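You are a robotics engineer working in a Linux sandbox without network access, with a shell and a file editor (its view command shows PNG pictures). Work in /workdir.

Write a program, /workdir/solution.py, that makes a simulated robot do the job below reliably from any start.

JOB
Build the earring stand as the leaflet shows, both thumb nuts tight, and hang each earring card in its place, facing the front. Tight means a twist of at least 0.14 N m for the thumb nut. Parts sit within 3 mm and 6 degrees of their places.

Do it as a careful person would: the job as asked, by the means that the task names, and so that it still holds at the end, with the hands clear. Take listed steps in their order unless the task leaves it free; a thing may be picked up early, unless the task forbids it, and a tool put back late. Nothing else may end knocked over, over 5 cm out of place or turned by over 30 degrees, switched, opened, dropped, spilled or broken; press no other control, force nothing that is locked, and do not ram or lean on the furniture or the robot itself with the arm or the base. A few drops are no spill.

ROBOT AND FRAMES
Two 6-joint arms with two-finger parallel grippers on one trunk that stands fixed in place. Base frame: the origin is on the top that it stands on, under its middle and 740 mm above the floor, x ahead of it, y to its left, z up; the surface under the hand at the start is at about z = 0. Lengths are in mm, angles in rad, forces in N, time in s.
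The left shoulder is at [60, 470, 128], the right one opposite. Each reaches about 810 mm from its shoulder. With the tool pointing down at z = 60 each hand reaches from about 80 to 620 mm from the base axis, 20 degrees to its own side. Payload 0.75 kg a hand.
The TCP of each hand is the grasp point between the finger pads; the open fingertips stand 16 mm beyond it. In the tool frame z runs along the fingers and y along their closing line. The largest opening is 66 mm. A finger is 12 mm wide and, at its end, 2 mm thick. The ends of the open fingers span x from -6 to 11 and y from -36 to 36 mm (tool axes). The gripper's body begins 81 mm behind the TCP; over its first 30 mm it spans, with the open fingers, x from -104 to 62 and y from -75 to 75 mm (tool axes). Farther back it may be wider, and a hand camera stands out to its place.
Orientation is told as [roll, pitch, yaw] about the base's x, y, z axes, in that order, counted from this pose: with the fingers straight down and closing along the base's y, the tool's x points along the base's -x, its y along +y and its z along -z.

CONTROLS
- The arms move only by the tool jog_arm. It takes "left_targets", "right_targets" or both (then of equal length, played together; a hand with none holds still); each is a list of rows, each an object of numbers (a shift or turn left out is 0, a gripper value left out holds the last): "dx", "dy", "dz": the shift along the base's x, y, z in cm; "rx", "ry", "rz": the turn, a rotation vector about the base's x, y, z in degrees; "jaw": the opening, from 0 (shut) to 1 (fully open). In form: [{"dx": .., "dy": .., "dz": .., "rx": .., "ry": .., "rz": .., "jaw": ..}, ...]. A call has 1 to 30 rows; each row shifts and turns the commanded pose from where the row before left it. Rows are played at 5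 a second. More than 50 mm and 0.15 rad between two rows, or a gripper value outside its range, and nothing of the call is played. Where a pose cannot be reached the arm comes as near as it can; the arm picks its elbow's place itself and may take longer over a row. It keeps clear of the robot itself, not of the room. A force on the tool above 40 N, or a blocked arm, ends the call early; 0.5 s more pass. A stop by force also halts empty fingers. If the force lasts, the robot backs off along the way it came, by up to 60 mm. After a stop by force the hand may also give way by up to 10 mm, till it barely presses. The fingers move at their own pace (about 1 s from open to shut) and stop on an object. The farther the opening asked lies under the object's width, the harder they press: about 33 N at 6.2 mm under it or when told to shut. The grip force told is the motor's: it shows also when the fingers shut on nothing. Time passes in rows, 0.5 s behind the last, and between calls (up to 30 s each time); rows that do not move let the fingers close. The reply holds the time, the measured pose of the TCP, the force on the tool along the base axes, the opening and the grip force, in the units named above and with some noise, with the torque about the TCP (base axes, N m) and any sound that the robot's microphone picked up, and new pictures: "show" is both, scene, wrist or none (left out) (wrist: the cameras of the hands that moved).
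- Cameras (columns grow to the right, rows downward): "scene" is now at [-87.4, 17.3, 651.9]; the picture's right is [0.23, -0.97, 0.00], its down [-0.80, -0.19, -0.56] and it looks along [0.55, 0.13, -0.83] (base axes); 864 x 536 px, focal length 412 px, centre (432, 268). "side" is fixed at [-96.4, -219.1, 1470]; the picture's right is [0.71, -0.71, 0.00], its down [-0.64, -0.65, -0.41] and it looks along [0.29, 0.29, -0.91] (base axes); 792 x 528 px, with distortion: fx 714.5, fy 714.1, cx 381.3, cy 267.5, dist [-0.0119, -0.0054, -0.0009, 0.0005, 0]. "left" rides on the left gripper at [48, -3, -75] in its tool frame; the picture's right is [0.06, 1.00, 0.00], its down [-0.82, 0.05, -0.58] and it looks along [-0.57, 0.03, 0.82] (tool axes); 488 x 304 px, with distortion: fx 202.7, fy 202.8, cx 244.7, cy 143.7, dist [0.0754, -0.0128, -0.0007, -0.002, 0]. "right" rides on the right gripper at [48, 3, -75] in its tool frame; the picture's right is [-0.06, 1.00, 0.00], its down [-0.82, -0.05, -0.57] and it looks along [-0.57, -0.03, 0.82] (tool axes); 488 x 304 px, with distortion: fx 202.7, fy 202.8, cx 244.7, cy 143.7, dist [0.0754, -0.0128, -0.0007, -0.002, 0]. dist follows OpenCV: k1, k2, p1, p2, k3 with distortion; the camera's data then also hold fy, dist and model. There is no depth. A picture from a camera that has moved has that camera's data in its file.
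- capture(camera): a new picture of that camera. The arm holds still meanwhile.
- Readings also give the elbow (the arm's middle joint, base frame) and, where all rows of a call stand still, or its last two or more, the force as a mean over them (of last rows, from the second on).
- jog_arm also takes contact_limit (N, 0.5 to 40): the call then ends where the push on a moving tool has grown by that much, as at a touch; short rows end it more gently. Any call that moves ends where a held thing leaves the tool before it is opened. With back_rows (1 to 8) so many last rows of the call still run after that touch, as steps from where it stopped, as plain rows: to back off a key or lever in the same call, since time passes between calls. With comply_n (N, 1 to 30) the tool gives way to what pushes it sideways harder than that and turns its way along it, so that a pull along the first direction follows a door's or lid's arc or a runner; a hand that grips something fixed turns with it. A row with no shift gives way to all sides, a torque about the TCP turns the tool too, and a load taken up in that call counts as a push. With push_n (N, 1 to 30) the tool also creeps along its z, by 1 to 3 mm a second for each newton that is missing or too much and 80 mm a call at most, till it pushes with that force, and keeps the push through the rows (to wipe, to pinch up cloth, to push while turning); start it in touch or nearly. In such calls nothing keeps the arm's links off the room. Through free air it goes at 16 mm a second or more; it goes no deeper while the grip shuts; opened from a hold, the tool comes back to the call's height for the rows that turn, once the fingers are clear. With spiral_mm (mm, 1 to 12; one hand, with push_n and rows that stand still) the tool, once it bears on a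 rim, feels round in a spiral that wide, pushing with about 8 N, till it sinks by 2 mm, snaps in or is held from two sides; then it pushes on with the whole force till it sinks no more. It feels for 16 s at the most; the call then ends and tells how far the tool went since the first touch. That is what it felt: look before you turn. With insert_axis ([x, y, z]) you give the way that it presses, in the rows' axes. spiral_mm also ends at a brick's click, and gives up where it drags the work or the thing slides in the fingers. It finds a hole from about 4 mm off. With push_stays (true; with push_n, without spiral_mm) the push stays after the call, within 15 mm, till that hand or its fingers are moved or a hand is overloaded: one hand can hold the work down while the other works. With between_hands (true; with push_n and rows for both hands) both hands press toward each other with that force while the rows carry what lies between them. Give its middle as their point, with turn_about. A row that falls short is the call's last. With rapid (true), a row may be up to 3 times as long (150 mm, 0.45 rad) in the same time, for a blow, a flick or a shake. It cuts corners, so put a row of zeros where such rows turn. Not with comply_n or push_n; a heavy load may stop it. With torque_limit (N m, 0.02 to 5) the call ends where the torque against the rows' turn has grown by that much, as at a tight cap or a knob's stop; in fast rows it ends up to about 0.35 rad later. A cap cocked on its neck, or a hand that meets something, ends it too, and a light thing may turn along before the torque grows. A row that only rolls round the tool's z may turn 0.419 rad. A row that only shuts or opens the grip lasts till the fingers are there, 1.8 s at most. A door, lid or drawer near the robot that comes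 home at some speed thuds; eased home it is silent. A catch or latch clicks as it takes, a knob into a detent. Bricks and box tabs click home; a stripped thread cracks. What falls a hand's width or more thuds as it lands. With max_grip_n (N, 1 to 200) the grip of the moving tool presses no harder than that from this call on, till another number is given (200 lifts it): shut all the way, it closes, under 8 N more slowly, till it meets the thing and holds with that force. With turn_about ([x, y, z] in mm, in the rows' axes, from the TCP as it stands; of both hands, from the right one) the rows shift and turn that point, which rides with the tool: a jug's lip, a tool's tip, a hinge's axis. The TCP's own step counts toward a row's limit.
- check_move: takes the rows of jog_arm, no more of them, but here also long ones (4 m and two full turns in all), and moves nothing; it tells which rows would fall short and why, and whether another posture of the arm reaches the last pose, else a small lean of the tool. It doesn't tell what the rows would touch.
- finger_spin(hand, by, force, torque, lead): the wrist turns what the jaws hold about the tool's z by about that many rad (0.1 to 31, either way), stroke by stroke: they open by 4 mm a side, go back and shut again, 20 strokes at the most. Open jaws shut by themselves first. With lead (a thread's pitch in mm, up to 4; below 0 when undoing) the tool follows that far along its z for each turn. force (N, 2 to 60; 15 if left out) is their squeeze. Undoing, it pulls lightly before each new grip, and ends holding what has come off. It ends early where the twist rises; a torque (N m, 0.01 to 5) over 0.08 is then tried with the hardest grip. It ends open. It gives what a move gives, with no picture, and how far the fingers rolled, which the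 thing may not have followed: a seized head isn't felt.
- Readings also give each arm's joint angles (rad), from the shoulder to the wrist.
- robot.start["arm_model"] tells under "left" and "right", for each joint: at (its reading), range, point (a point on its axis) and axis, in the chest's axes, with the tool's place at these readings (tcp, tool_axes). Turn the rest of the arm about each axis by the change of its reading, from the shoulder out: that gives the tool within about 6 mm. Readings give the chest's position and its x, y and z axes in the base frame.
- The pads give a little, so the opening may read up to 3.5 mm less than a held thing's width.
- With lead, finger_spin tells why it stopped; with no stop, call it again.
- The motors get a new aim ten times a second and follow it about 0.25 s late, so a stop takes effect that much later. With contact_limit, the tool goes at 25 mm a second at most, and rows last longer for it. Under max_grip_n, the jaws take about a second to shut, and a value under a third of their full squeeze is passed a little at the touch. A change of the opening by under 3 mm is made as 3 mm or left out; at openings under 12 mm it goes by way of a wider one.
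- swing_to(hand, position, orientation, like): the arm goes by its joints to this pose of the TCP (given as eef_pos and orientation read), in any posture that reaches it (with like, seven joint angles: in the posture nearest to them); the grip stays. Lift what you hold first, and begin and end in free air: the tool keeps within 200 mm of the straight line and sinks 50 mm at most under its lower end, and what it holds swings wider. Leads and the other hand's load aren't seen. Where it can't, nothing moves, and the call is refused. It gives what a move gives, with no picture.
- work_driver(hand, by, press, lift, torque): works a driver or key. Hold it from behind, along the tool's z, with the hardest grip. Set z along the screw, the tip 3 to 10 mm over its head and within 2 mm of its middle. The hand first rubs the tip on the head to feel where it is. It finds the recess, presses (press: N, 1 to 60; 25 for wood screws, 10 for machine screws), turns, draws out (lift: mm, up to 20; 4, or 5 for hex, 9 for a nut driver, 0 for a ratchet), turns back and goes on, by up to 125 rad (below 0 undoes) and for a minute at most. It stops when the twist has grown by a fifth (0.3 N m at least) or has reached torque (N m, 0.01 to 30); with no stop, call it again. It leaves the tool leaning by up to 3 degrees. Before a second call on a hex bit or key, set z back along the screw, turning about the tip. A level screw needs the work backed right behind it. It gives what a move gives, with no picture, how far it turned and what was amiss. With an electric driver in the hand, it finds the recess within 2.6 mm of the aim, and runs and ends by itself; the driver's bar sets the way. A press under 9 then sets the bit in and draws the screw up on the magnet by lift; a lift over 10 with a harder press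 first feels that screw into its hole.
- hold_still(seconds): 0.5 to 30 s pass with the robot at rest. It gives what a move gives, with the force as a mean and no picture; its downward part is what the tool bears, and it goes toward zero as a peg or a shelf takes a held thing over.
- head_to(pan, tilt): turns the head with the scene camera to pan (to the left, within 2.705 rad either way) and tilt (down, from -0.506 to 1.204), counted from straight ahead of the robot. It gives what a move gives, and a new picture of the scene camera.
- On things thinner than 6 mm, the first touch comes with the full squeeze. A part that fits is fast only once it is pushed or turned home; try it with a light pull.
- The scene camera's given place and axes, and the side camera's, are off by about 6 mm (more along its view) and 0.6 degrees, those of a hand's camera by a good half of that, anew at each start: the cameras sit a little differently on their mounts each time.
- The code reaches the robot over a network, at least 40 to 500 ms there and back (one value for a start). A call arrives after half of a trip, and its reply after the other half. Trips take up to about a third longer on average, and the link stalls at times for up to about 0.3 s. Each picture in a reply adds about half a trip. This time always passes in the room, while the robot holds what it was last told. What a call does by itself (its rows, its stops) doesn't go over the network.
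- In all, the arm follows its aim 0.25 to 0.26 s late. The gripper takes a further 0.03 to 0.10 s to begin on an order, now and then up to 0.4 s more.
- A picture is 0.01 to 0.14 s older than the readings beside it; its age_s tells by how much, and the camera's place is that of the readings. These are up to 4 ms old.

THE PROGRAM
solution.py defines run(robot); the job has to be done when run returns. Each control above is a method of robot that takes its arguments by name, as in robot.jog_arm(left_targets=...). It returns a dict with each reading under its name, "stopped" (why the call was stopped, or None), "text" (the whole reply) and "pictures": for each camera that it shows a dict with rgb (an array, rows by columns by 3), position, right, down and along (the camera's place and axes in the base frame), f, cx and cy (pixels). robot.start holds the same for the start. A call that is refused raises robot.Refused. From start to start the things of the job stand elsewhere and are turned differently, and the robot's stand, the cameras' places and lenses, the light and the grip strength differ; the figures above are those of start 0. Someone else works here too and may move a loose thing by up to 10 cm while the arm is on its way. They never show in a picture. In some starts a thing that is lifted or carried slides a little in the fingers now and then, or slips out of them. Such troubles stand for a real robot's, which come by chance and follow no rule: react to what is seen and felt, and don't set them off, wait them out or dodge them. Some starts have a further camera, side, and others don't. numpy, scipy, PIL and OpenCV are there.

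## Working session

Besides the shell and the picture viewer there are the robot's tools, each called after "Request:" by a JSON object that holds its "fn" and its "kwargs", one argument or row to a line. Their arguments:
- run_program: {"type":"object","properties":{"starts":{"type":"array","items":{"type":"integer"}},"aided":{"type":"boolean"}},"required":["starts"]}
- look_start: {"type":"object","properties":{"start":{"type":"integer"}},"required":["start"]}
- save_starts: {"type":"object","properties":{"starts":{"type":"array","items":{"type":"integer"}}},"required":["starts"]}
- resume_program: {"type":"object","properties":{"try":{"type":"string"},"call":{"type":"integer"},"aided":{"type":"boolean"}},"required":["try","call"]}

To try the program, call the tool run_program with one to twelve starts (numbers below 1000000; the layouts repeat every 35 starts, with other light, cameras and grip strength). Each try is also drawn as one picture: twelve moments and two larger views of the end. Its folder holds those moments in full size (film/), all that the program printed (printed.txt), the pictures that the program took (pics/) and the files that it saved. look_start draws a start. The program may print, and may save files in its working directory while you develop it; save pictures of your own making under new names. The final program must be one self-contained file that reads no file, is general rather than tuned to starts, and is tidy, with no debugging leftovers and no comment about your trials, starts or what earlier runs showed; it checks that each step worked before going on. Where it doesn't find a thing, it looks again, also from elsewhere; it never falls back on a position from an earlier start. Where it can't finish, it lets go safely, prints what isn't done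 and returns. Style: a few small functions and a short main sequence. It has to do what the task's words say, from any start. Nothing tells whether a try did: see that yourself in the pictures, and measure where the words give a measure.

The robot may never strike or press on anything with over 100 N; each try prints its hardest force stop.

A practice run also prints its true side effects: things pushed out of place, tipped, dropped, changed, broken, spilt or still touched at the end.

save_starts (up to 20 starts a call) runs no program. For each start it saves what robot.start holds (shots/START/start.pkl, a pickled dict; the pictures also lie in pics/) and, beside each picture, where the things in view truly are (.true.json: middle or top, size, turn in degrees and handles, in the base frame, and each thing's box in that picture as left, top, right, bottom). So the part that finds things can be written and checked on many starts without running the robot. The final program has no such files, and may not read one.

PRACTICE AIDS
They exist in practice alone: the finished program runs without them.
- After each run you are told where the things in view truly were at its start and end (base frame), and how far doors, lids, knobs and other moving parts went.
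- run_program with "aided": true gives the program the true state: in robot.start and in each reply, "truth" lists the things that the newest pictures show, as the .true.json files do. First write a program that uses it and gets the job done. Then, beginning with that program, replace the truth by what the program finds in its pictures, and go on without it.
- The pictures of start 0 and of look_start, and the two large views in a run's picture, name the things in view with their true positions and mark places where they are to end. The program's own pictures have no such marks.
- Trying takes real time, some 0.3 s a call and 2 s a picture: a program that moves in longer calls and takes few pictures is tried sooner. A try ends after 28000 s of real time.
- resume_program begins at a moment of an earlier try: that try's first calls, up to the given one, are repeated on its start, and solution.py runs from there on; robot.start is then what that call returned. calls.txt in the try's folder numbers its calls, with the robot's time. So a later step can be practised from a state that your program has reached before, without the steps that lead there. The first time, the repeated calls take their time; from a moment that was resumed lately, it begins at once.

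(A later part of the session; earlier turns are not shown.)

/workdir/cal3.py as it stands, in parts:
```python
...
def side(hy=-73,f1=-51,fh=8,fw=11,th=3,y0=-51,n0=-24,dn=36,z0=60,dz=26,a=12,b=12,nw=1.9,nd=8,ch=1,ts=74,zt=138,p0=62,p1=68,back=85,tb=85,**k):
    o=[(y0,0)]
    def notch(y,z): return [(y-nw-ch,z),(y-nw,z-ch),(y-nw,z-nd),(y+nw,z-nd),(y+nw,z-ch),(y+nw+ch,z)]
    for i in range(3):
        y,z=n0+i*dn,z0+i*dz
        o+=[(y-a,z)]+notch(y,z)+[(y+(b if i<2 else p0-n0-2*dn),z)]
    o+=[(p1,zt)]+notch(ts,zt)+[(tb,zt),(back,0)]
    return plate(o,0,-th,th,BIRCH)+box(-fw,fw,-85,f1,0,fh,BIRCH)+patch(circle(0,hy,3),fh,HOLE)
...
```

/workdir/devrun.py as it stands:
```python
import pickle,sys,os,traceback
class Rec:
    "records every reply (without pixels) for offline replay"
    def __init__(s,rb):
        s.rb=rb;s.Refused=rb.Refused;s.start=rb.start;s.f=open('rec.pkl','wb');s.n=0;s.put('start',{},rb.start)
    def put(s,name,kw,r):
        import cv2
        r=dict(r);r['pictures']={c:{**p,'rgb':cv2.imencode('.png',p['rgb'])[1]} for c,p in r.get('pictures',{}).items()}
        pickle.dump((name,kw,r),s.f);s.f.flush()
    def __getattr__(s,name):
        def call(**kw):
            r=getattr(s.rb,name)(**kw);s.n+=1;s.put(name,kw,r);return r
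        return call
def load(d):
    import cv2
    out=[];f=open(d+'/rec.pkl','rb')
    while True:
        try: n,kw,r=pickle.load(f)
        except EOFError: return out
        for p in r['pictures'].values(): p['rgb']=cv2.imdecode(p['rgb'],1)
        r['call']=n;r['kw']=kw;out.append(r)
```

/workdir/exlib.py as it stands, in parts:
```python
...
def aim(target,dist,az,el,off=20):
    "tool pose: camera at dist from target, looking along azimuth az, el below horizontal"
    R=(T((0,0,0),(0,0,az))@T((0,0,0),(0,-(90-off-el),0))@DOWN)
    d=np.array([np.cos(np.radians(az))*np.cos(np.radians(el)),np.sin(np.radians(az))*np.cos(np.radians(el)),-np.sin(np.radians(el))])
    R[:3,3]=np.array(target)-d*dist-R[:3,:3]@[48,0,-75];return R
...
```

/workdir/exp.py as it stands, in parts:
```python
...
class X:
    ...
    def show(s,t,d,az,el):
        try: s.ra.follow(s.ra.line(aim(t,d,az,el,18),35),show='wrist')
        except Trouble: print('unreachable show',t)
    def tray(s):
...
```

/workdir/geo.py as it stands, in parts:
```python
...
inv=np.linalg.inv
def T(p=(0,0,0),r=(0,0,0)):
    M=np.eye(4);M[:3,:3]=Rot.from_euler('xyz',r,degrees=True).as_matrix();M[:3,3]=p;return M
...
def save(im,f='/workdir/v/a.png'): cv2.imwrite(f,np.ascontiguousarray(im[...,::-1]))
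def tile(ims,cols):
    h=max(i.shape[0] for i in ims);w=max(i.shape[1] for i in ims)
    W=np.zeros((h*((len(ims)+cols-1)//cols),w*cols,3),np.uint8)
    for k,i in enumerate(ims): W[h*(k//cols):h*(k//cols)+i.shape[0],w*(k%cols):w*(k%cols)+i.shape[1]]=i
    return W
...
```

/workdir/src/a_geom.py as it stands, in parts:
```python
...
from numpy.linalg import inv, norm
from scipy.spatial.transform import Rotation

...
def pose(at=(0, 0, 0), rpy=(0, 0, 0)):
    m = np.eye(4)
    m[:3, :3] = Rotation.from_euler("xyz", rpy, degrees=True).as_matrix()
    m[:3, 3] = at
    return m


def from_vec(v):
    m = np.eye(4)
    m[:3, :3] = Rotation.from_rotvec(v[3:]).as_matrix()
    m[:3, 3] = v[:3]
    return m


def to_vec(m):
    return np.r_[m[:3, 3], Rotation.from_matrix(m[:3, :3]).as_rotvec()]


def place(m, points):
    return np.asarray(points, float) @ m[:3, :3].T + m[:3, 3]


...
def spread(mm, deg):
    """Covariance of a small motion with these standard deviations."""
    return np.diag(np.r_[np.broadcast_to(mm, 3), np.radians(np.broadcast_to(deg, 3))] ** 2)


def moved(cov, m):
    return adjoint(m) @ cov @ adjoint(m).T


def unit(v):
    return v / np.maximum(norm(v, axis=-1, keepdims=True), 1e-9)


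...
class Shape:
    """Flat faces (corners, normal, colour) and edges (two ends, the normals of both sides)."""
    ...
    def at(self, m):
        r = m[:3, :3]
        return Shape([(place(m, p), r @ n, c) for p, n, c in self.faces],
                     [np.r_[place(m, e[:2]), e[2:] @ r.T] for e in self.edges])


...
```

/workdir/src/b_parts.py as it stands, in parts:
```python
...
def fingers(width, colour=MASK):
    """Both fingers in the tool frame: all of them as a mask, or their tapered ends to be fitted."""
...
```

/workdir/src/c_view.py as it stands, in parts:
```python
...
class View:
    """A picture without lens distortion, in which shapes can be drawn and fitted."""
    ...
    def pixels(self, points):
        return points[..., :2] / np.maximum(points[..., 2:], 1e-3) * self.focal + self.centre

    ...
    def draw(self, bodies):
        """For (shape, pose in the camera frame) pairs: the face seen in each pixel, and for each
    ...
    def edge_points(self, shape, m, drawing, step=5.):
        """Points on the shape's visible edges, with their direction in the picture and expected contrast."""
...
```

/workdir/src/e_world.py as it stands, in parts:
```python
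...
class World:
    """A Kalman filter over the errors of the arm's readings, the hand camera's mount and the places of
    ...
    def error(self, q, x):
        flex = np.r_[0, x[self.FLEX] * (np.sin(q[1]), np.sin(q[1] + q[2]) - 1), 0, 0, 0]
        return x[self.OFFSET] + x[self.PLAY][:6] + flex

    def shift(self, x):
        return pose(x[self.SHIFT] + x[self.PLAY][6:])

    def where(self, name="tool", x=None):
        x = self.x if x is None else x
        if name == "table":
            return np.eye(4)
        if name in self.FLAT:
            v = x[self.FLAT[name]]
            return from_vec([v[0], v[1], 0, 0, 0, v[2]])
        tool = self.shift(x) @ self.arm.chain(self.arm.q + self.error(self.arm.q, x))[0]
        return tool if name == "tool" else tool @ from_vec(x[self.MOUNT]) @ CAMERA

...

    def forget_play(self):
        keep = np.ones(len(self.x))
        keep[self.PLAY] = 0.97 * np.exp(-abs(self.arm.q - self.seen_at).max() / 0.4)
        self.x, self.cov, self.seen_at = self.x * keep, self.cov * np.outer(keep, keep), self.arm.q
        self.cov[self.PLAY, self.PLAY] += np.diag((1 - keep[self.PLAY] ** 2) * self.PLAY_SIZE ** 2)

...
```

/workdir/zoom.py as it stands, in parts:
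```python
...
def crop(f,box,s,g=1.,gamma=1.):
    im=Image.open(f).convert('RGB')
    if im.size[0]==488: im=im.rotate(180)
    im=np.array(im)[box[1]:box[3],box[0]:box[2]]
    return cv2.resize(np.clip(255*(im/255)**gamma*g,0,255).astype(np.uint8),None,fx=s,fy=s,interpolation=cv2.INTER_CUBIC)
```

```bash
cd /workdir && cat > src/d_arm.py <<'E'
# ---------------------------------------------------------------- the arm

DOWN = np.diag([-1., 1, -1, 1])
CAMERA = pose((48, -3, -75)) @ from_vec(np.r_[0, 0, 0, np.radians([-28.06, -26.44, 83.61])])
TIP = pose((-4, 0, -15.3))  # from between the fingertips to the TCP
JOINTS = [0, 1, 3, 4, 5, 6]
BANDS = np.radians([0.24, 0.55, 0.38, 0.12, 0.06, 0.26])  # how far each joint stops short of its aim


class Trouble(Exception):
    """A step did not work."""


class Arm:
    """Moves an arm along paths of joint angles, leading each joint by the lag that its friction causes."""

    def __init__(self, robot, hand):
        self.robot, self.hand = robot, hand
        model = robot.start["arm_model"][hand]
        chest = np.array(robot.start["chest position"])
        self.zero, self.range = np.array(model["at"])[JOINTS], np.array(model["range"])[JOINTS]
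        self.axes, self.points = unit(np.array(model["axis"])[JOINTS]), np.array(model["point"])[JOINTS] + chest
        self.home = pose(model["tcp"] + chest)
        self.home[:3, :3] = Rotation.from_matrix(np.array(model["tool_axes"]).T).as_matrix()
        self.shoulder = self.points[1]
        self.read(robot.start)
        self.goal, self.lead = self.q, np.zeros(6)

    def chain(self, q):
        """The tool's pose at these joint angles, and how it shifts and turns with each of them."""
        r, t, axes, points = np.eye(3), np.zeros(3), [], []
        for axis, point, angle in zip(self.axes, self.points, q - self.zero):
            axes.append(r @ axis)
            points.append(r @ point + t)
            turn = cv2.Rodrigues(axis * angle)[0]
            r, t = r @ turn, t + r @ (point - turn @ point)
        m = np.eye(4)
        m[:3, :3], m[:3, 3] = r @ self.home[:3, :3], r @ self.home[:3, 3] + t
        return m, np.c_[np.cross(axes, m[:3, 3] - np.array(points)), axes].T

    def posture(self, tool):
        """The joint angles for a pose, with the elbow up."""
        out = tool[:3, 3] - self.shoulder
        swing = np.arctan2(out[1], out[0])
        q = np.array([swing, 0.3, 1.3, 0, 1.5, swing - turn_about_z(tool @ DOWN)])
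        for _ in range(14):
            m, jacobian = self.chain(q)
            step = np.linalg.solve(jacobian, difference(tool, m))
            q = q + step * min(1, 0.5 / max(abs(step).max(), 1e-9))
            if abs(step).max() < 2e-3:
                return np.r_[q[:5], wrap(q[5])]
        raise Trouble("a pose is out of the arm's reach")

    def read(self, reply):
        self.reply, self.width = reply, reply[self.hand + "_grip_width"]
        self.q = self.posture(pose(reply[self.hand + "_eef_pos"], np.degrees(reply[self.hand + "_orientation"])) @ DOWN)

    def paced(self, waypoints, speed):
        """Joint angles, row by row, that lead through the waypoints, easing in and out."""
        waypoints = np.array([self.goal, *waypoints])
        places = np.array([self.chain(q)[0][:3, 3] for q in waypoints])
        times = np.maximum(norm(np.diff(places, axis=0), axis=1) / speed, abs(np.diff(waypoints, axis=0)).max(1) / 0.125)
        times = np.r_[0, np.cumsum(times + 1e-6)]
        count = int(np.ceil(times[-1] + min(times[-1], 2)))
        pace = np.minimum(np.minimum(np.arange(count) + 1, count - np.arange(count)), 3)
        return np.array([np.interp(np.cumsum(pace) / pace.sum() * times[-1], times, j) for j in waypoints.T]).T

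    def follow(self, path, jaw=None, pressing=False, **options):
        """Plays a path. When pressing, the aim stays beyond where the tool has come to rest."""
        rows = []
        for q in path:
            before, moving = self.chain(self.goal + self.lead)[0], abs(q - self.goal) > 2e-4
            self.lead = np.where(moving, np.sign(q - self.goal) * BANDS, self.lead)
            self.goal = np.where(moving, q, self.goal)
            step = difference(self.chain(self.goal + self.lead)[0], before)
            parts = int(max(norm(step[:3]) / 49, norm(step[3:]) / 0.148)) + 1
            values = np.r_[step[:3] / 10, np.degrees(step[3:])] / parts
            rows += [dict(zip(("dx", "dy", "dz", "rx", "ry", "rz"), values.tolist())) for _ in range(parts)]
        rows += [{}]
        if jaw is not None:
            rows[0]["jaw"] = float(np.clip(jaw / 66, 0, 1))
        for k in range(0, len(rows), 30):
            self.read(self.robot.jog_arm(**{self.hand + "_targets": rows[k:k + 30]}, **options))
            if self.reply["stopped"]:
                self.goal, self.lead = self.q, np.zeros(6)
                return
        if not pressing:
            self.goal, self.lead = self.q, np.clip(self.goal + self.lead - self.q, -BANDS, BANDS)

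    def grip(self, width, **options):
        rows = [{"jaw": float(np.clip(width / 66, 0, 1))}, {}]
        self.read(self.robot.jog_arm(**{self.hand + "_targets": rows}, **options))


def difference(a, b):
    """The shift and the turn, along the base's axes, that take pose b to pose a."""
    return np.r_[a[:3, 3] - b[:3, 3], Rotation.from_matrix(a[:3, :3] @ b[:3, :3].T).as_rotvec()]


def turn_about_z(m):
    return np.arctan2(m[1, 0], m[0, 0])


def wrap(angle):
    return (angle + np.pi) % (2 * np.pi) - np.pi


def hand_at(tips, yaw=0, pitch=0, roll=0):
    """The tool's pose with the fingertips at a point, pointing down; at yaw 0 its camera is on the -x side."""
    return pose(tips, (roll, pitch, yaw)) @ DOWN @ TIP


def raised(m, height):
    return pose((0, 0, height)) @ m


E
python3 - <<'E'
p='/workdir/src/e_world.py';s=open(p).read()
a=s.index('    def where(');b=s.index('    def forget_play')
s=s[:a]+'''    def tool_at(self, q, x=None):
        x = self.x if x is None else x
        return self.shift(x) @ self.arm.chain(q + self.error(q, x))[0]

    def joints(self, tool):
        """What the joints read when the tool truly is at this pose."""
        q = self.arm.posture(inv(self.shift(self.x)) @ tool)
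        q -= self.error(q - self.error(q, self.x), self.x)
        if q[2] < 0.36 or (q[:5] < self.arm.range[:5, 0]).any() or (q[:5] > self.arm.range[:5, 1] - 0.02).any():
            raise Trouble("a pose is out of the arm's reach")
        return np.r_[q[:5], wrap(q[5])]

    def where(self, name="tool", x=None):
        x = self.x if x is None else x
        if name == "table":
            return np.eye(4)
        if name in self.FLAT:
            v = x[self.FLAT[name]]
            return from_vec([v[0], v[1], 0, 0, 0, v[2]])
        tool = self.tool_at(self.arm.q, x)
        return tool if name == "tool" else tool @ from_vec(x[self.MOUNT]) @ CAMERA

    def seen(self, name, x=None):
        return inv(self.where("camera", x)) @ self.where(name, x)

'''+s[b:]
open(p,'w').write(s+'\n\n')
E
cat > src/f_cell.py <<'E'
# ---------------------------------------------------------------- the hand among the parts

class Part:
    """A thing with its pose in a frame: the stand, the rack, the tray, the table or the tool."""

    def __init__(self, name, shape, frame, at=np.eye(4)):
        self.name, self.shape, self.frame, self.at = name, shape, frame, at
        self.outline = np.concatenate([np.linspace(a, b, int(norm(b - a) / 12) + 2) for a, b, _, _ in shape.edges])
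        self.outline = np.unique(np.round(self.outline / 3) * 3, axis=0)


class Cell:
    """The left arm, its camera and all the parts."""

    def __init__(self, robot):
        self.robot, self.arm = robot, Arm(robot, "left")
        self.world, self.parts, self.view = World(self.arm), [], None

    def add(self, *part):
        self.parts.append(Part(*part))
        return self.parts[-1]

    def where(self, part):
        return self.world.where(part.frame) @ part.at

    def within(self, part, frame):
        return inv(self.world.where(frame)) @ self.where(part)

    def hand_over(self, part, frame):
        part.at, part.frame = self.within(part, frame), frame

    def bodies(self, parts):
        frames = {frame: self.world.seen(frame) for frame in {part.frame for part in parts}}
        return [(fingers(self.arm.width), self.world.seen("tool"))] + [(p.shape, frames[p.frame] @ p.at) for p in parts]

    def look(self, *frames):
        """Takes a hand picture and refines the places of these frames; tells how well each was seen."""
        self.view = View(self.robot.capture(camera="left")["pictures"]["left"])
        self.world.forget_play()
        return [self.observe(frame) for frame in frames]

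    def observe(self, frame):
        self.view.pose = self.world.where("camera")
        if frame == "tool":
            return self.world.observe(self.view, frame, fingers(self.arm.width, RUBBER), []).share
        shape = sum((part.shape.at(part.at) for part in self.parts if part.frame == frame), Shape())
        return self.world.observe(self.view, frame, shape, self.bodies([p for p in self.parts if p.frame != frame])).share

    def locate(self, part, cov, least=0.5):
        """Refines a part's pose within its frame from the last picture."""
        frame, self.view.pose = self.world.seen(part.frame), self.world.where("camera")
        fit = Fit(self.view, part.shape, frame @ part.at, cov, self.bodies([p for p in self.parts if p is not part]))
        if fit.share >= least:
            part.at = inv(frame) @ fit.pose
        return fit.share >= least

    def straight(self, target, end):
        """Poses along the straight way from the arm's goal to a target with the joint angles end."""
        start, here = self.arm.goal, self.world.tool_at(self.arm.goal)[:3, 3]
        count = int(max(norm(target[:3, 3] - here) / 20, abs(end - start).max() / 0.2)) + 1
        poses = []
        for share in np.linspace(0, 1, count + 1):
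            poses.append(self.world.tool_at(start + share * (end - start)))
            poses[-1][:3, 3] = here + share * (target[:3, 3] - here)
        return poses

    def leaning(self, tool):
        """The pose itself or, where it is out of reach, with the fingers leant outward; and its joint angles."""
        tips = tool @ inv(TIP)
        axis = unit(np.cross(tips[:3, 3] - self.arm.shoulder, (0, 0, 1)))
        for lean in np.radians(np.arange(0, 40, 3)):
            leant = from_vec(np.r_[0, 0, 0, axis * lean]) @ tips
            leant[:3, 3] = tips[:3, 3]
            try:
                return leant @ TIP, self.world.joints(leant @ TIP)
            except Trouble:
                continue
        raise Trouble("a pose is out of the arm's reach")

    def play(self, poses, speed, **options):
        path = np.array([self.arm.goal] + [self.leaning(m)[1] for m in poses])
        path[:, 5] = np.clip(np.unwrap(path[:, 5]), *(self.arm.range[5] * 0.997))
        self.arm.follow(self.arm.paced(path[1:], speed), **options)

    def go(self, *targets, speed=15, **options):
        """Short straight moves through the targets."""
        poses = [self.world.tool_at(self.arm.goal)]
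        for target in targets:
            start, step = poses[-1], to_vec(inv(poses[-1]) @ target)
            count = int(max(norm(step[:3]) / 20, norm(step[3:]) / 0.2)) + 1
            poses += [start @ from_vec(step * (k + 1) / count) for k in range(count)]
        self.play(poses[1:], speed, **options)

    def hand_columns(self, width):
        """The underside of the hand and its load, as points in the tool frame with a radius each."""
        columns = [(52, 0, -62, 28), (-76, 0, -81, 38), (0, 0, -81, 40)]
        for s in (-1, 1):
            columns += [(4, s * width / 2, 15, 8), (0, s * (width / 2 + 8), -8, 16), (0, s * (width / 2 + 14), -32, 22),
                        (0, s * (width / 2 + 17), -56, 28), (0, s * 50, -81, 35)]
        load = [np.c_[place(p.at, p.outline[::2]), np.zeros(len(p.outline[::2]))] for p in self.parts if p.frame == "tool"]
        return np.concatenate([columns, *load])

    def obstacles(self, but=()):
        points = np.concatenate([place(self.where(p), p.outline) for p in self.parts if p.frame != "tool" and p not in but])
        return points, cKDTree(points[:, :2])

    def lift_needed(self, tool, columns, obstacles, margin):
        """How far the tool must rise to pass over everything within the margin."""
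        points, tree = obstacles
        under = place(tool, columns[:, :3])
        near = tree.query_ball_point(under[:, :2], columns[:, 3] + margin)
        return max(points[k, 2].max(initial=0) - z for k, z in zip(near, under[:, 2]))

    def travel(self, target, jaw=None, **options):
        """Goes to the target over everything that stands in the way: straight up, across, straight down."""
        poses = self.straight(*self.leaning(target))
        columns, obstacles = self.hand_columns(max(self.arm.width, jaw or 0)), self.obstacles()
        need = np.array([m[2, 3] + max(self.lift_needed(m, columns, obstacles, 20) + 18, 0) for m in poses])
        need = np.maximum(need, np.maximum(np.r_[need[1:], 0], np.r_[0, need[:-1]]))
        need = np.minimum(np.maximum.accumulate(need), np.maximum.accumulate(need[::-1])[::-1])
        up, down = ([raised(poses[k], z) for z in np.arange(0, need[k] - poses[k][2, 3], 25)] for k in (0, -1))
        across = [raised(m, z - m[2, 3]) for m, z in zip(poses, need)]
        self.play(up[1:] + across + down[::-1], 38, jaw=jaw, **options)

    def carrying(self, part, target):
        """The tool's pose that puts the held part at the target."""
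        return target @ inv(part.at)


E
sed -i 's/^from scipy.spatial.transform import Rotation/from scipy.spatial import cKDTree\nfrom scipy.spatial.transform import Rotation/' src/a_geom.py
cat > t4.py <<'E'
from dev import *
import json
P=lambda t:pose(t['centre'][:2]+[0],(0,0,t['yaw']))
for s in range(35):
    class R: start=pickle.load(open('shots/%d/start.pkl'%s,'rb'))
    c=Cell(R);T=json.load(open('shots/%d/pics/000_scene.true.json'%s))['things'];S=P(T[0]);W=c.world
    def j(m):
        l,q=c.leaning(m);lean=np.degrees(norm(difference(l,m)[3:]));return '%4d%s'%(np.degrees(q[5]),'(L%d)'%round(lean) if lean>1 else '')
    print(s,T[0]['centre'][:2],T[0]['yaw'],'sides',*[j(S@hand_at((x,-38,54+25),90)) for x in (-85,85)],'sign',*[j(S@hand_at((x,78,205),0 if x<0 else 180)) for x in (-50,50)],'top',*[j(S@hand_at((x,52,170),0)) for x in (-52,52)],'r',[int(norm(place(S,(x,-72,0))[:2]-(60,470))) for x in (-85,85)])
E
python3 t4.py
```

```text
0 [346.0, 212.0] -90.0 sides   34   53 sign  -59  129 top  -58  -47 r [275, 404]
1 [415.0, 194.0] -87.0 sides   34   51 sign  -59  129(L3) top  -57  -48 r [340, 464]
2 [225.0, 195.0] -177.0 sides  -43  -14 sign -118   73 top -120 -105 r [316, 221]
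3 [398.0, 206.0] -92.0 sides   28   47 sign  -64  124 top  -62  -52 r [321, 435]
4 [404.0, 213.0] -92.0 sides   26   45 sign  -65  124 top  -64  -53 r [323, 433]
5 [319.0, 207.0] -3.0 sides  146  128 sign   36 -151 top   41   30 r [371, 480]
6 [371.0, 186.0] 4.0 sides  148  132 sign   42 -146 top   46   36 r [429, 532]
7 [387.0, 196.0] -87.0 sides   36   53 sign  -57  130 top  -56  -46 r [316, 445]
8 [341.0, 206.0] -11.0 sides  134  120 sign   24 -161 top   28   21 r [367, 496]
9 [375.0, 185.0] -89.0 sides   36   53 sign  -57  130 top  -56  -46 r [314, 444]
10 [353.0, 189.0] -169.0 sides  -47  -26 sign -124   65 top -126 -114 r [411, 299]
11 [339.0, 188.0] 168.0 sides  -66  -53 sign -141   45 top -144 -135 r [441, 286]
12 [381.0, 253.0] -81.0 sides   35   54 sign  -58  130 top  -57  -46 r [277, 408]Traceback (most recent call last):
  File "/workdir/t4.py", line 9, in <module>
    print(s,T[0]['centre'][:2],T[0]['yaw'],'sides',*[j(S@hand_at((x,-38,54+25),90)) for x in (-85,85)],'sign',*[j(S@hand_at((x,78,205),0 if x<0 else 180)) for x in (-50,50)],'top',*[j(S@hand_at((x,52,170),0)) for x in (-52,52)],'r',[int(norm(place(S,(x,-72,0))[:2]-(60,470))) for x in (-85,85)])
                                                                                                                ~^^^^^^^^^^^^^^^^^^^^^^^^^^^^^^^^^^^^^^^^^
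  File "/workdir/t4.py", line 8, in j
    l,q=c.leaning(m);lean=np.degrees(norm(difference(l,m)[3:]));return '%4d%s'%(np.degrees(q[5]),'(L%d)'%round(lean) if lean>1 else '')
        ~~~~~~~~~^^^
  File "/workdir/src/f_cell.py", line 78, in leaning
    raise Trouble("a pose is out of the arm's reach")
dev.Trouble: a pose is out of the arm's reach
```

```bash
cd /workdir && python3 - <<'E'
p='src/d_arm.py';s=open(p).read()
s=s.replace("swing = np.arctan2(out[1], out[0])","swing = -np.arctan2(out[1], out[0])").replace("swing - turn_about_z(tool @ DOWN)","swing + turn_about_z(tool @ DOWN)")
open(p,'w').write(s)
E
python3 t4.py | tail -24
```

```text
11 [339.0, 188.0] 168.0 sides  -66  -53 sign -141   45 top -144 -135 r [441, 286]
12 [381.0, 253.0] -81.0 sides   35   54 sign  -58  130 top  -57  -46 r [277, 408]
13 [190.0, 166.0] 101.0 sides -104 -113 sign -178    1 top  177  176 r [432, 277]
14 [269.0, 210.0] -177.0 sides  -49  -24 sign -124   66 top -127 -113 r [343, 227]
15 [292.0, 204.0] -95.0 sides   35   56 sign  -59  131 top  -57  -45 r [242, 376]
16 [389.0, 194.0] 17.0 sides  159  140 sign   56 -134 top   58   46 r [457, 537]
17 [354.0, 229.0] -91.0 sides   29   50 sign  -63  126 top  -61  -50 r [271, 392]
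18 [423.0, 195.0] -90.0 sides   29   47 sign  -62  126(L6) top  -61  -51 r [347, 462]
19 [367.0, 173.0] -180.0 sides  -56  -40 sign -133   55 top -135 -125 r [451, 316]
20 [345.0, 184.0] -86.0 sides   43   59 sign  -52  135 top  -50  -41 r [292, 435]
21 [279.0, 196.0] -171.0 sides  -43  -18 sign -119   71 top -121 -108 r [347, 249]
22 [375.0, 192.0] -97.0 sides   25   45 sign  -65  123 top  -64  -53 r [314, 423]
23 [343.0, 199.0] 174.0 sides  -62  -47 sign -138   50 top -140 -131 r [429, 280]
24 [363.0, 248.0] -97.0 sides   18   42 sign  -71  119 top  -70  -57 r [274, 370]
25 [384.0, 249.0] -74.0 sides   44   60 sign  -52  136 top  -50  -40 r [280, 425]
26 [381.0, 183.0] -89.0 sides   36   53 sign  -57  130 top  -56  -46 r [320, 449]
27 [215.0, 179.0] -4.0 sides  163  140 sign   57 -137 top   60   44 r [362, 437]
28 [277.0, 191.0] 89.0 sides -125 -143 sign  155  -32 top  152  142 r [464, 350]
29 [222.0, 176.0] -172.0 sides  -36   -7 sign -112   79 top -114  -99 r [316, 244]
30 [416.0, 218.0] -93.0 sides   23   43 sign  -67  121 top  -66  -55 r [331, 434]
31 [389.0, 212.0] -91.0 sides   29   48 sign  -63  125 top  -62  -51 r [310, 426]
32 [363.0, 191.0] -99.0 sides   24   45 sign  -66  123 top  -65  -54 r [306, 414]
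33 [371.0, 191.0] -99.0 sides   24   44 sign  -67  122 top  -66  -54 r [312, 418]
34 [197.0, 148.0] 83.0 sides -118 -133 sign  164  -20 top  160  153 r [459, 329]
```

```bash
cd /workdir && cat > devcell.py <<'E'
"development harness: logging, overlays, checkpoints"
import sys; sys.path.insert(0,'/workdir')
import dev,copy
from dev import *
from devrun import Rec
from exlib import aim
P=lambda t:pose(t['centre'][:2]+[0],(0,0,t['yaw']))
def log(*a):
    with open('log.txt','a') as f: print(*a,file=f)
def d6(m): v=to_vec(m);return np.r_[v[:3],np.degrees(v[3:])]
_look,_observe,_locate,_follow,_grip=Cell.look,Cell.observe,Cell.locate,Arm.follow,Arm.grip
def snap(c):
    W=c.world
    pickle.dump((c.robot.n,W.where('camera'),W.where(),c.arm.width,[(p.name,p.frame,c.where(p)) for p in c.parts]),open('states.pkl','ab'))
def look(c,*frames):
    out=_look(c,*frames);snap(c);return out
def observe(c,frame,*a,**k):
    W=c.world;g=inv(W.where())@W.where(frame);r=_observe(c,frame,*a,**k);e=difference(inv(g),inv(W.where(frame))@W.where())
    log(c.robot.n,'  observe',frame,'%.2f'%r,-e[:3],-np.degrees(e[3:]));return r
def locate(c,part,*a,**k):
    g=part.at;r=_locate(c,part,*a,**k);log(c.robot.n,'  locate',part.name,part.frame,r,'%.2f/%d'%(dev.LAST.share,dev.LAST.count),d6(inv(g)@part.at));snap(c);return r
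def follow(a,path,*b,**k):
    _follow(a,path,*b,**k)
    if len(path):
        e=difference(a.chain(a.q)[0],a.chain(path[-1])[0])
        log(a.robot.n,a.hand[0],'t%.0f'%a.reply['time'],'rows',len(path),a.chain(a.q)[0][:3,3].round(),'err',e[:3],np.degrees(e[3:]),'F',a.reply[a.hand+'_force'],'w',a.width,a.reply['stopped'] or '')
def grip(a,*b,**k):
    _grip(a,*b,**k);log(a.robot.n,'grip',b,a.width,a.reply[a.hand+'_finger_force'])
_fit=Fit.__init__
def fit(f,*a,**k): _fit(f,*a,**k);dev.LAST=f
Fit.__init__=fit
Cell.look,Cell.observe,Cell.locate,Arm.follow,Arm.grip=look,observe,locate,follow,grip
def checkpoint(c,tag):
    rb=c.robot;n=rb.n;c.robot=c.arm.robot=None;v,c.view=c.view,None
    if hasattr(c,'right'): c.right.robot=None
    pickle.dump((n,c),open('cp_%s.pkl'%tag,'wb'));c.robot=c.arm.robot=rb;c.view=v
    if hasattr(c,'right'): c.right.robot=rb
    print('checkpoint',tag,n)
def restore(robot,d,tag):
    n,c=pickle.load(open('/workdir/runs/%s/cp_%s.pkl'%(d,tag),'rb'));rb=Rec(robot);rb.n=n;c.robot=c.arm.robot=rb
    if hasattr(c,'right'): c.right.robot=rb
    return c
TRAY_ORDER=(('black','cream','teal'),('cream','pink','black'),('black','teal','pink'))
slot=lambda i,j:pose((56*i,56*j,6),(-1.3,0,0))@pose((0,3.15,48.4))
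def aided_cell(robot):
    rb=Rec(robot);c=Cell(rb);c.right=Arm(rb,'right');T=rb.start['truth']
    by=lambda n:[t for t in T if t['name']==n]
    c.world.put('stand',P(by('earring stand base')[0]),3,1)
    c.world.put('rack',P(min(by('stepped side'),key=lambda t:t['centre'][1])),3,1)
    cards=by('earring card');c.world.put('tray',pose([*np.mean([t['centre'][:2] for t in cards],0),0],(0,0,cards[0]['yaw']))@pose((0,-3,0)),3,1)
    c.add('base',BASE,'stand');c.add('rack',RACK,'rack');c.add('tray',TRAY,'tray')
    for x in (0,-40): c.add('side',SIDE,'rack',pose((x,-2,16)))
    for x in (114,88,62): c.add('rail',RAIL,'rack',pose((x,-8,22),(0,0,90)))
    c.add('sign',SIGN,'rack',pose((36,-8,22),(0,0,90)))
    for j,r in enumerate(TRAY_ORDER):
        for i,k in enumerate(r): c.add(k,CARDS[k],'tray',slot(i-1,j-1))
    return c
def right_to(c,m,**k):
    a=c.right;a.follow(a.paced([a.posture(m)],35),**k)
def show(c,t,d,az,el):
    try: right_to(c,aim(t,d,az,el,18),show='wrist')
    except Trouble: log('unreachable show')
def calib(c):
    S=c.world.where('stand')
    c.travel(aim(S[:3,3],260,0,75,15));c.look('tool','stand','rack','tray')
    c.travel(aim(S[:3,3],230,60,70,15),jaw=35);c.look('tool','stand','rack')
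    c.travel(aim(S[:3,3],240,-80,70,15),jaw=66);c.look('stand','tray')
E
cat > ov.py <<'E'
"ov.py RUN [calls...] : hand pictures with the program's belief drawn over them"
from dev import *
from devrun import load
d=glob.glob('runs/%s_*'%sys.argv[1])[0];args=[a for a in sys.argv[2:] if '=' not in a];opt=dict(a.split('=') for a in sys.argv[2:] if '=' in a)
S={};f=open(d+'/states.pkl','rb')
while True:
    try: s=pickle.load(f);S[s[0]]=s
    except EOFError: break
L=load(d);n0=L[0].get('n0',0)
SH={'base':BASE,'rack':RACK,'tray':TRAY,'side':SIDE,'rail':RAIL,'sign':SIGN,'nut':NUT,**CARDS}
ims=[];s=int(opt.get('s',2));crop=eval(opt.get('crop','None'))
for n in ([int(a) for a in args] or sorted(S)):
    r=L[n-n0]
    if n in S and 'left' in r['pictures']:
        _,cam,tool_,w,parts=S[n];v=View(r['pictures']['left']);v.pose=cam;B=[(SH[k],inv(cam)@m) for k,fr,m in parts if k in SH]
        d_=v.draw(B+[(fingers(w),inv(cam)@tool_)])
        im=cv2.resize(np.clip(v.rgb*float(opt.get('g',1.2)),0,255).astype(np.uint8),None,fx=s,fy=s,interpolation=cv2.INTER_CUBIC)
        for (sh,m),(k,fr,_) in zip(B,[p for p in parts if p[0] in SH]):
            if opt.get('raw'): break
            for u in v.pixels(place(m,v.edge_points(sh,m,d_,step=3 if s<4 else 1.5)[0])):
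                x,y=np.rint((u+.5)*s-.5).astype(int)
                if 0<=x<im.shape[1]-1 and 0<=y<im.shape[0]-1: im[y:y+1+(s>2),x:x+1+(s>2)]=(255,0,255) if fr=='tool' else (0,255,255)
        im=im[::-1,::-1]
    else:
        k=list(r['pictures'])[0];im=r['pictures'][k]['rgb'];im=cv2.resize(im if k=='scene' else im[::-1,::-1],None,fx=s,fy=s,interpolation=cv2.INTER_CUBIC)
    if crop: im=im[crop[1]*s:crop[3]*s,crop[0]*s:crop[2]*s]
    im=im.copy();cv2.putText(im,str(n),(3,20),0,.7,(255,0,0),2);ims.append(im)
save(tile(ims,int(opt.get('c',2))))
E
python3 - <<'E'
p='/workdir/devrun.py';s=open(p).read()
s=s.replace("def __init__(s,rb):","def __init__(s,rb,n=0):").replace("s.n=0;s.put('start',{},rb.start)","s.n=n;s.put('start',{},{**rb.start,'n0':n})")
open(p,'w').write(s)
p='/workdir/devcell.py';s=open(p).read()
s=s.replace("rb=Rec(robot);rb.n=n;","rb=Rec(robot,n);")
open(p,'w').write(s)
E
cat > solution.py <<'E'
import sys; sys.path.insert(0,'/workdir')
from devcell import *
GRASP=hand_at((0,-37,42),90,-4)
IN_HAND=spread((0.5,2,2),(2,0.5,0.7))
def run(robot):
    c=aided_cell(robot);W=c.world;arm=c.arm
    calib(c)
    side=[p for p in c.parts if p.name=='side'][0]
    c.travel(raised(c.where(side)@GRASP,45),jaw=32);c.look('tool','rack');c.locate(side,spread(1,1))
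    c.go(raised(c.where(side)@GRASP,22));c.look('rack');c.locate(side,spread(1,.6))
    c.go(c.where(side)@GRASP);c.look('rack');arm.grip(0);c.hand_over(side,'tool')
    c.go(raised(W.where(),30));c.look();c.locate(side,moved(IN_HAND,pose((0,-37,42))))
    seat=pose((85,0,TOP))
    at=lambda x,y,z:c.carrying(side,W.where('stand')@pose((x,y,z))@seat)
    c.travel(at(-20,-14,34));c.look('stand');c.locate(side,moved(IN_HAND,pose((0,-37,42))))
    c.go(at(-18,-8,24));c.look('stand');c.locate(side,moved(IN_HAND,pose((0,-37,42)))/4)
    show(c,place(W.where('stand'),(85,-20,30)),200,75,35)
    checkpoint(c,'hover')
    def rep(t): log('   ',t,'side',d6(inv(pose((85,-72,14)))@c.within(side,'stand')@pose((0,-72,0))))
    c.go(at(0,0,24));rep('above');c.look('stand');rep('above');c.robot.capture(camera='right')
    for z in (18,14,10,5,0,-5):
        c.go(at(0,0,z),pressing=True);rep(z);c.look();c.robot.capture(camera='right')
E
```

```text
(no output)
```

Request:
{"fn": "run_program", "kwargs": {
  "starts": [0],
  "aided": true
}}

```text
start 0: the program ran to its end; ended at 43 s after 41 calls; force stops 0; side effects: es side1 is still touched; picture: runs/013_start0/film.png
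truly, at the start (base frame, mm): earring stand base middle [346.0, 212.0, 18.0], turned -90.0 degrees; stepped side middle [361.0, 518.0, 84.0], turned -87.0 degrees; stepped side middle [363.0, 478.0, 84.0], turned -87.0 degrees; card rail middle [360.0, 364.0, 32.0], turned 3.0 degrees; card rail middle [359.0, 390.0, 32.0], turned 3.0 degrees; card rail middle [358.0, 416.0, 32.0], turned 3.0 degrees; stall sign middle [357.0, 441.0, 45.0], turned 3.0 degrees; earring card middle [436.0, 3.0, 31.0], turned -93.0 degrees; earring card middle [383.0, 62.0, 31.0], turned -93.0 degrees; earring card middle [489.0, -56.0, 31.0], turned -93.0 degrees; earring card middle [378.0, -50.0, 31.0], turned -93.0 degrees; earring card middle [439.0, 59.0, 31.0], turned -93.0 degrees; earring card middle [492.0, 0.0, 31.0], turned -93.0 degrees; earring card middle [433.0, -53.0, 31.0], turned -93.0 degrees; earring card middle [380.0, 6.0, 31.0], turned -93.0 degrees; earring card middle [495.0, 56.0, 31.0], turned -93.0 degrees
truly, at the end (base frame, mm): earring stand base middle [346.0, 212.0, 18.0], turned -90.0 degrees; stepped side middle [361.0, 518.0, 84.0], turned -87.0 degrees; stepped side middle [347.0, 126.0, 84.0], turned -90.0 degrees; card rail middle [360.0, 364.0, 32.0], turned 3.0 degrees; card rail middle [359.0, 390.0, 32.0], turned 3.0 degrees; card rail middle [358.0, 415.0, 32.0], turned 3.0 degrees; stall sign middle [357.0, 441.0, 45.0], turned 3.0 degrees; earring card middle [436.0, 3.0, 31.0], turned -93.0 degrees; earring card middle [383.0, 62.0, 31.0], turned -93.0 degrees; earring card middle [489.0, -56.0, 31.0], turned -93.0 degrees; earring card middle [378.0, -50.0, 31.0], turned -93.0 degrees; earring card middle [439.0, 59.0, 31.0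], turned -93.0 degrees; earring card middle [492.0, 0.0, 31.0], turned -93.0 degrees; earring card middle [433.0, -53.0, 31.0], turned -93.0 degrees; earring card middle [380.0, 6.0, 31.0], turned -93.0 degrees; earring card middle [495.0, 56.0, 31.0], turned -93.0 degrees
checkpoint hover 20
```

```bash
cd /workdir && cat runs/013_start0/log.txt; python3 ov.py 013 8 10 12 15 17 19 22 41 c=3 s=1 >/dev/null;  python3 ov.py 013 12 15 19 22 23 41 c=2 s=2
```

```text
1 l t2 rows 7 [326. 212. 174.] err [-1.11 -0.1  -2.44] [0.63 0.4  0.23] F [-0.2, 0.4, 0.5] w 65.9 
2   observe tool 0.88 [-0. -0. -0.] [-0. -0. -0.]
2   observe stand 0.89 [12.49 -2.62 -2.37] [ 2.22 -2.5   3.17]
2   observe rack 0.81 [-0.91  1.57 -0.04] [0.05 0.14 0.52]
2   observe tray 0.80 [ 0.55 -0.83  0.46] [ 0.53 -0.28 -0.73]
3 l t6 rows 11 [338. 203. 144.] err [ 0.64  0.24 -3.52] [ 1.39 -0.19 -0.19] F [0.5, 0.0, 0.4] w 35.1 
4   observe tool 0.90 [-0.  0.  0.] [-0. -0.  0.]
4   observe stand 0.93 [-0.76  1.53 -1.25] [0.09 0.07 0.15]
4   observe rack 0.74 [ 0.28 -0.22 -0.12] [-0.12  0.11  0.32]
5 l t12 rows 24 [337. 247. 153.] err [-4.03 -2.05 -4.9 ] [0.63 1.68 0.35] F [1.7, -1.2, 0.1] w 65.9 
6   observe stand 0.92 [-0.58  0.39  0.75] [ 0.13  0.1  -0.08]
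6   observe tray 0.77 [-0.23 -1.17 -0.14] [ 0.07 -0.06 -0.22]
7 l t16 rows 9 [324. 478. 123.] err [-1.56 -1.65  2.05] [ 0.84  0.18 -0.18] F [-0.4, 0.1, 0.3] w 32.0 
8   observe tool 0.83 [-0.  0. -0.] [-0. -0. -0.]
8   observe rack 0.76 [-3.6   0.05  3.47] [-0.41 -0.2   0.12]
8   locate side rack True 0.70/183 [-0.04 -0.09  0.15  0.12  0.07 -0.01]
9 l t18 rows 4 [325. 477.  95.] err [-0.    0.38  0.  ] [0.07 0.04 0.24] F [0.3, 0.8, 0.5] w 32.0 
10   observe rack 0.74 [ 0.15 -0.23  0.18] [ 0.02  0.05 -0.1 ]
10   locate side rack True 0.66/189 [-0.25 -0.11  0.07 -0.09  0.19  0.18]
11 l t20 rows 3 [324. 477.  73.] err [-1.12  0.05 -0.97] [-0.06  0.09 -0.04] F [-0.2, -0.4, 1.1] w 32.0 
12   observe rack 0.72 [0.02 0.11 0.03] [-0.01  0.01 -0.  ]
13 grip (0,) 5.1 32.9
14 l t23 rows 4 [322. 477. 102.] err [-1.79 -0.28 -0.59] [ 0.   -0.08  0.06] F [-0.2, -0.6, -1.9] w 5.1 
15   locate side tool True 0.71/159 [-0.76 -0.09 -0.25 -0.2   0.46  0.47]
16 l t26 rows 13 [305. 164. 105.] err [ 2.66  4.6  -1.32] [ 1.29 -0.43  0.35] F [-1.5, 1.8, -1.6] w 5.1 
17   observe stand 0.80 [ 0.69  1.52 -0.66] [ 0.16 -0.13  0.15]
17   locate side tool True 0.79/134 [ 0.21  0.1   0.17  0.28 -0.09 -0.37]
18 l t28 rows 2 [306. 159.  95.] err [-0.36  1.04 -1.9 ] [0.62 0.16 0.26] F [-1.2, 1.6, -1.1] w 5.1 
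19   observe stand 0.68 [ 0.07  0.23 -0.15] [ 0.02  0.   -0.02]
19   locate side tool True 0.74/149 [-0.01 -0.   -0.07 -0.14  0.01  0.01]
20 r t33 rows 21 [307.  46. 105.] err [-0.85 -3.49 -9.2 ] [-0.56  0.29  0.1 ] F [0.3, -1.0, 0.9] w 65.9 
21 l t35 rows 3 [315. 139.  94.] err [ 0.35 -0.97 -3.74] [-0.12  0.09  0.22] F [-1.3, 3.0, -0.5] w 5.1 
    above side [ 1.2   0.24 20.31 -0.1  -0.13  0.22]
22   observe stand 0.73 [ 0.13  0.29 -0.15] [ 0.05 -0.06 -0.03]
    above side [ 1.25  0.34 20.24 -0.08 -0.16  0.17]
24 l t36 rows 1 [314. 139.  90.] err [-0.31 -0.99 -1.62] [ 0.3   0.06 -0.22] F [-0.4, -0.8, 0.8] w 5.1 
    18 side [ 0.57 -0.42 16.32 -0.06  0.3  -0.22]
27 l t38 rows 1 [314. 139.  86.] err [-0.69 -0.75 -1.51] [ 0.42  0.12 -0.22] F [0.5, 0.9, 0.6] w 5.1 
    14 side [ 0.22 -0.86 12.45 -0.12  0.42 -0.22]
30 l t39 rows 1 [314. 139.  83.] err [-0.67 -0.81 -0.9 ] [ 0.42 -0.04 -0.33] F [-0.4, 0.7, 1.5] w 5.1 
    10 side [ 0.23 -0.7   8.99  0.04  0.42 -0.34]
33 l t40 rows 1 [314. 139.  77.] err [-0.56 -0.77 -1.58] [ 0.43  0.09 -0.34] F [0.6, 0.1, 0.6] w 5.1 
    5 side [ 0.15 -0.7   3.36 -0.09  0.44 -0.34]
36 l t42 rows 1 [314. 139.  74.] err [-0.75 -0.82  0.13] [ 0.44 -0.01 -0.34] F [-0.8, 1.1, 3.7] w 5.1 
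    0 side [ 0.22 -0.8   0.03  0.01  0.44 -0.34]
39 l t43 rows 1 [314. 139.  74.] err [-0.73 -0.88  5.04] [ 0.27  0.01 -0.23] F [-2.1, 2.6, 13.5] w 5.1 
    -5 side [ 0.52 -0.75 -0.   -0.01  0.27 -0.23]
```

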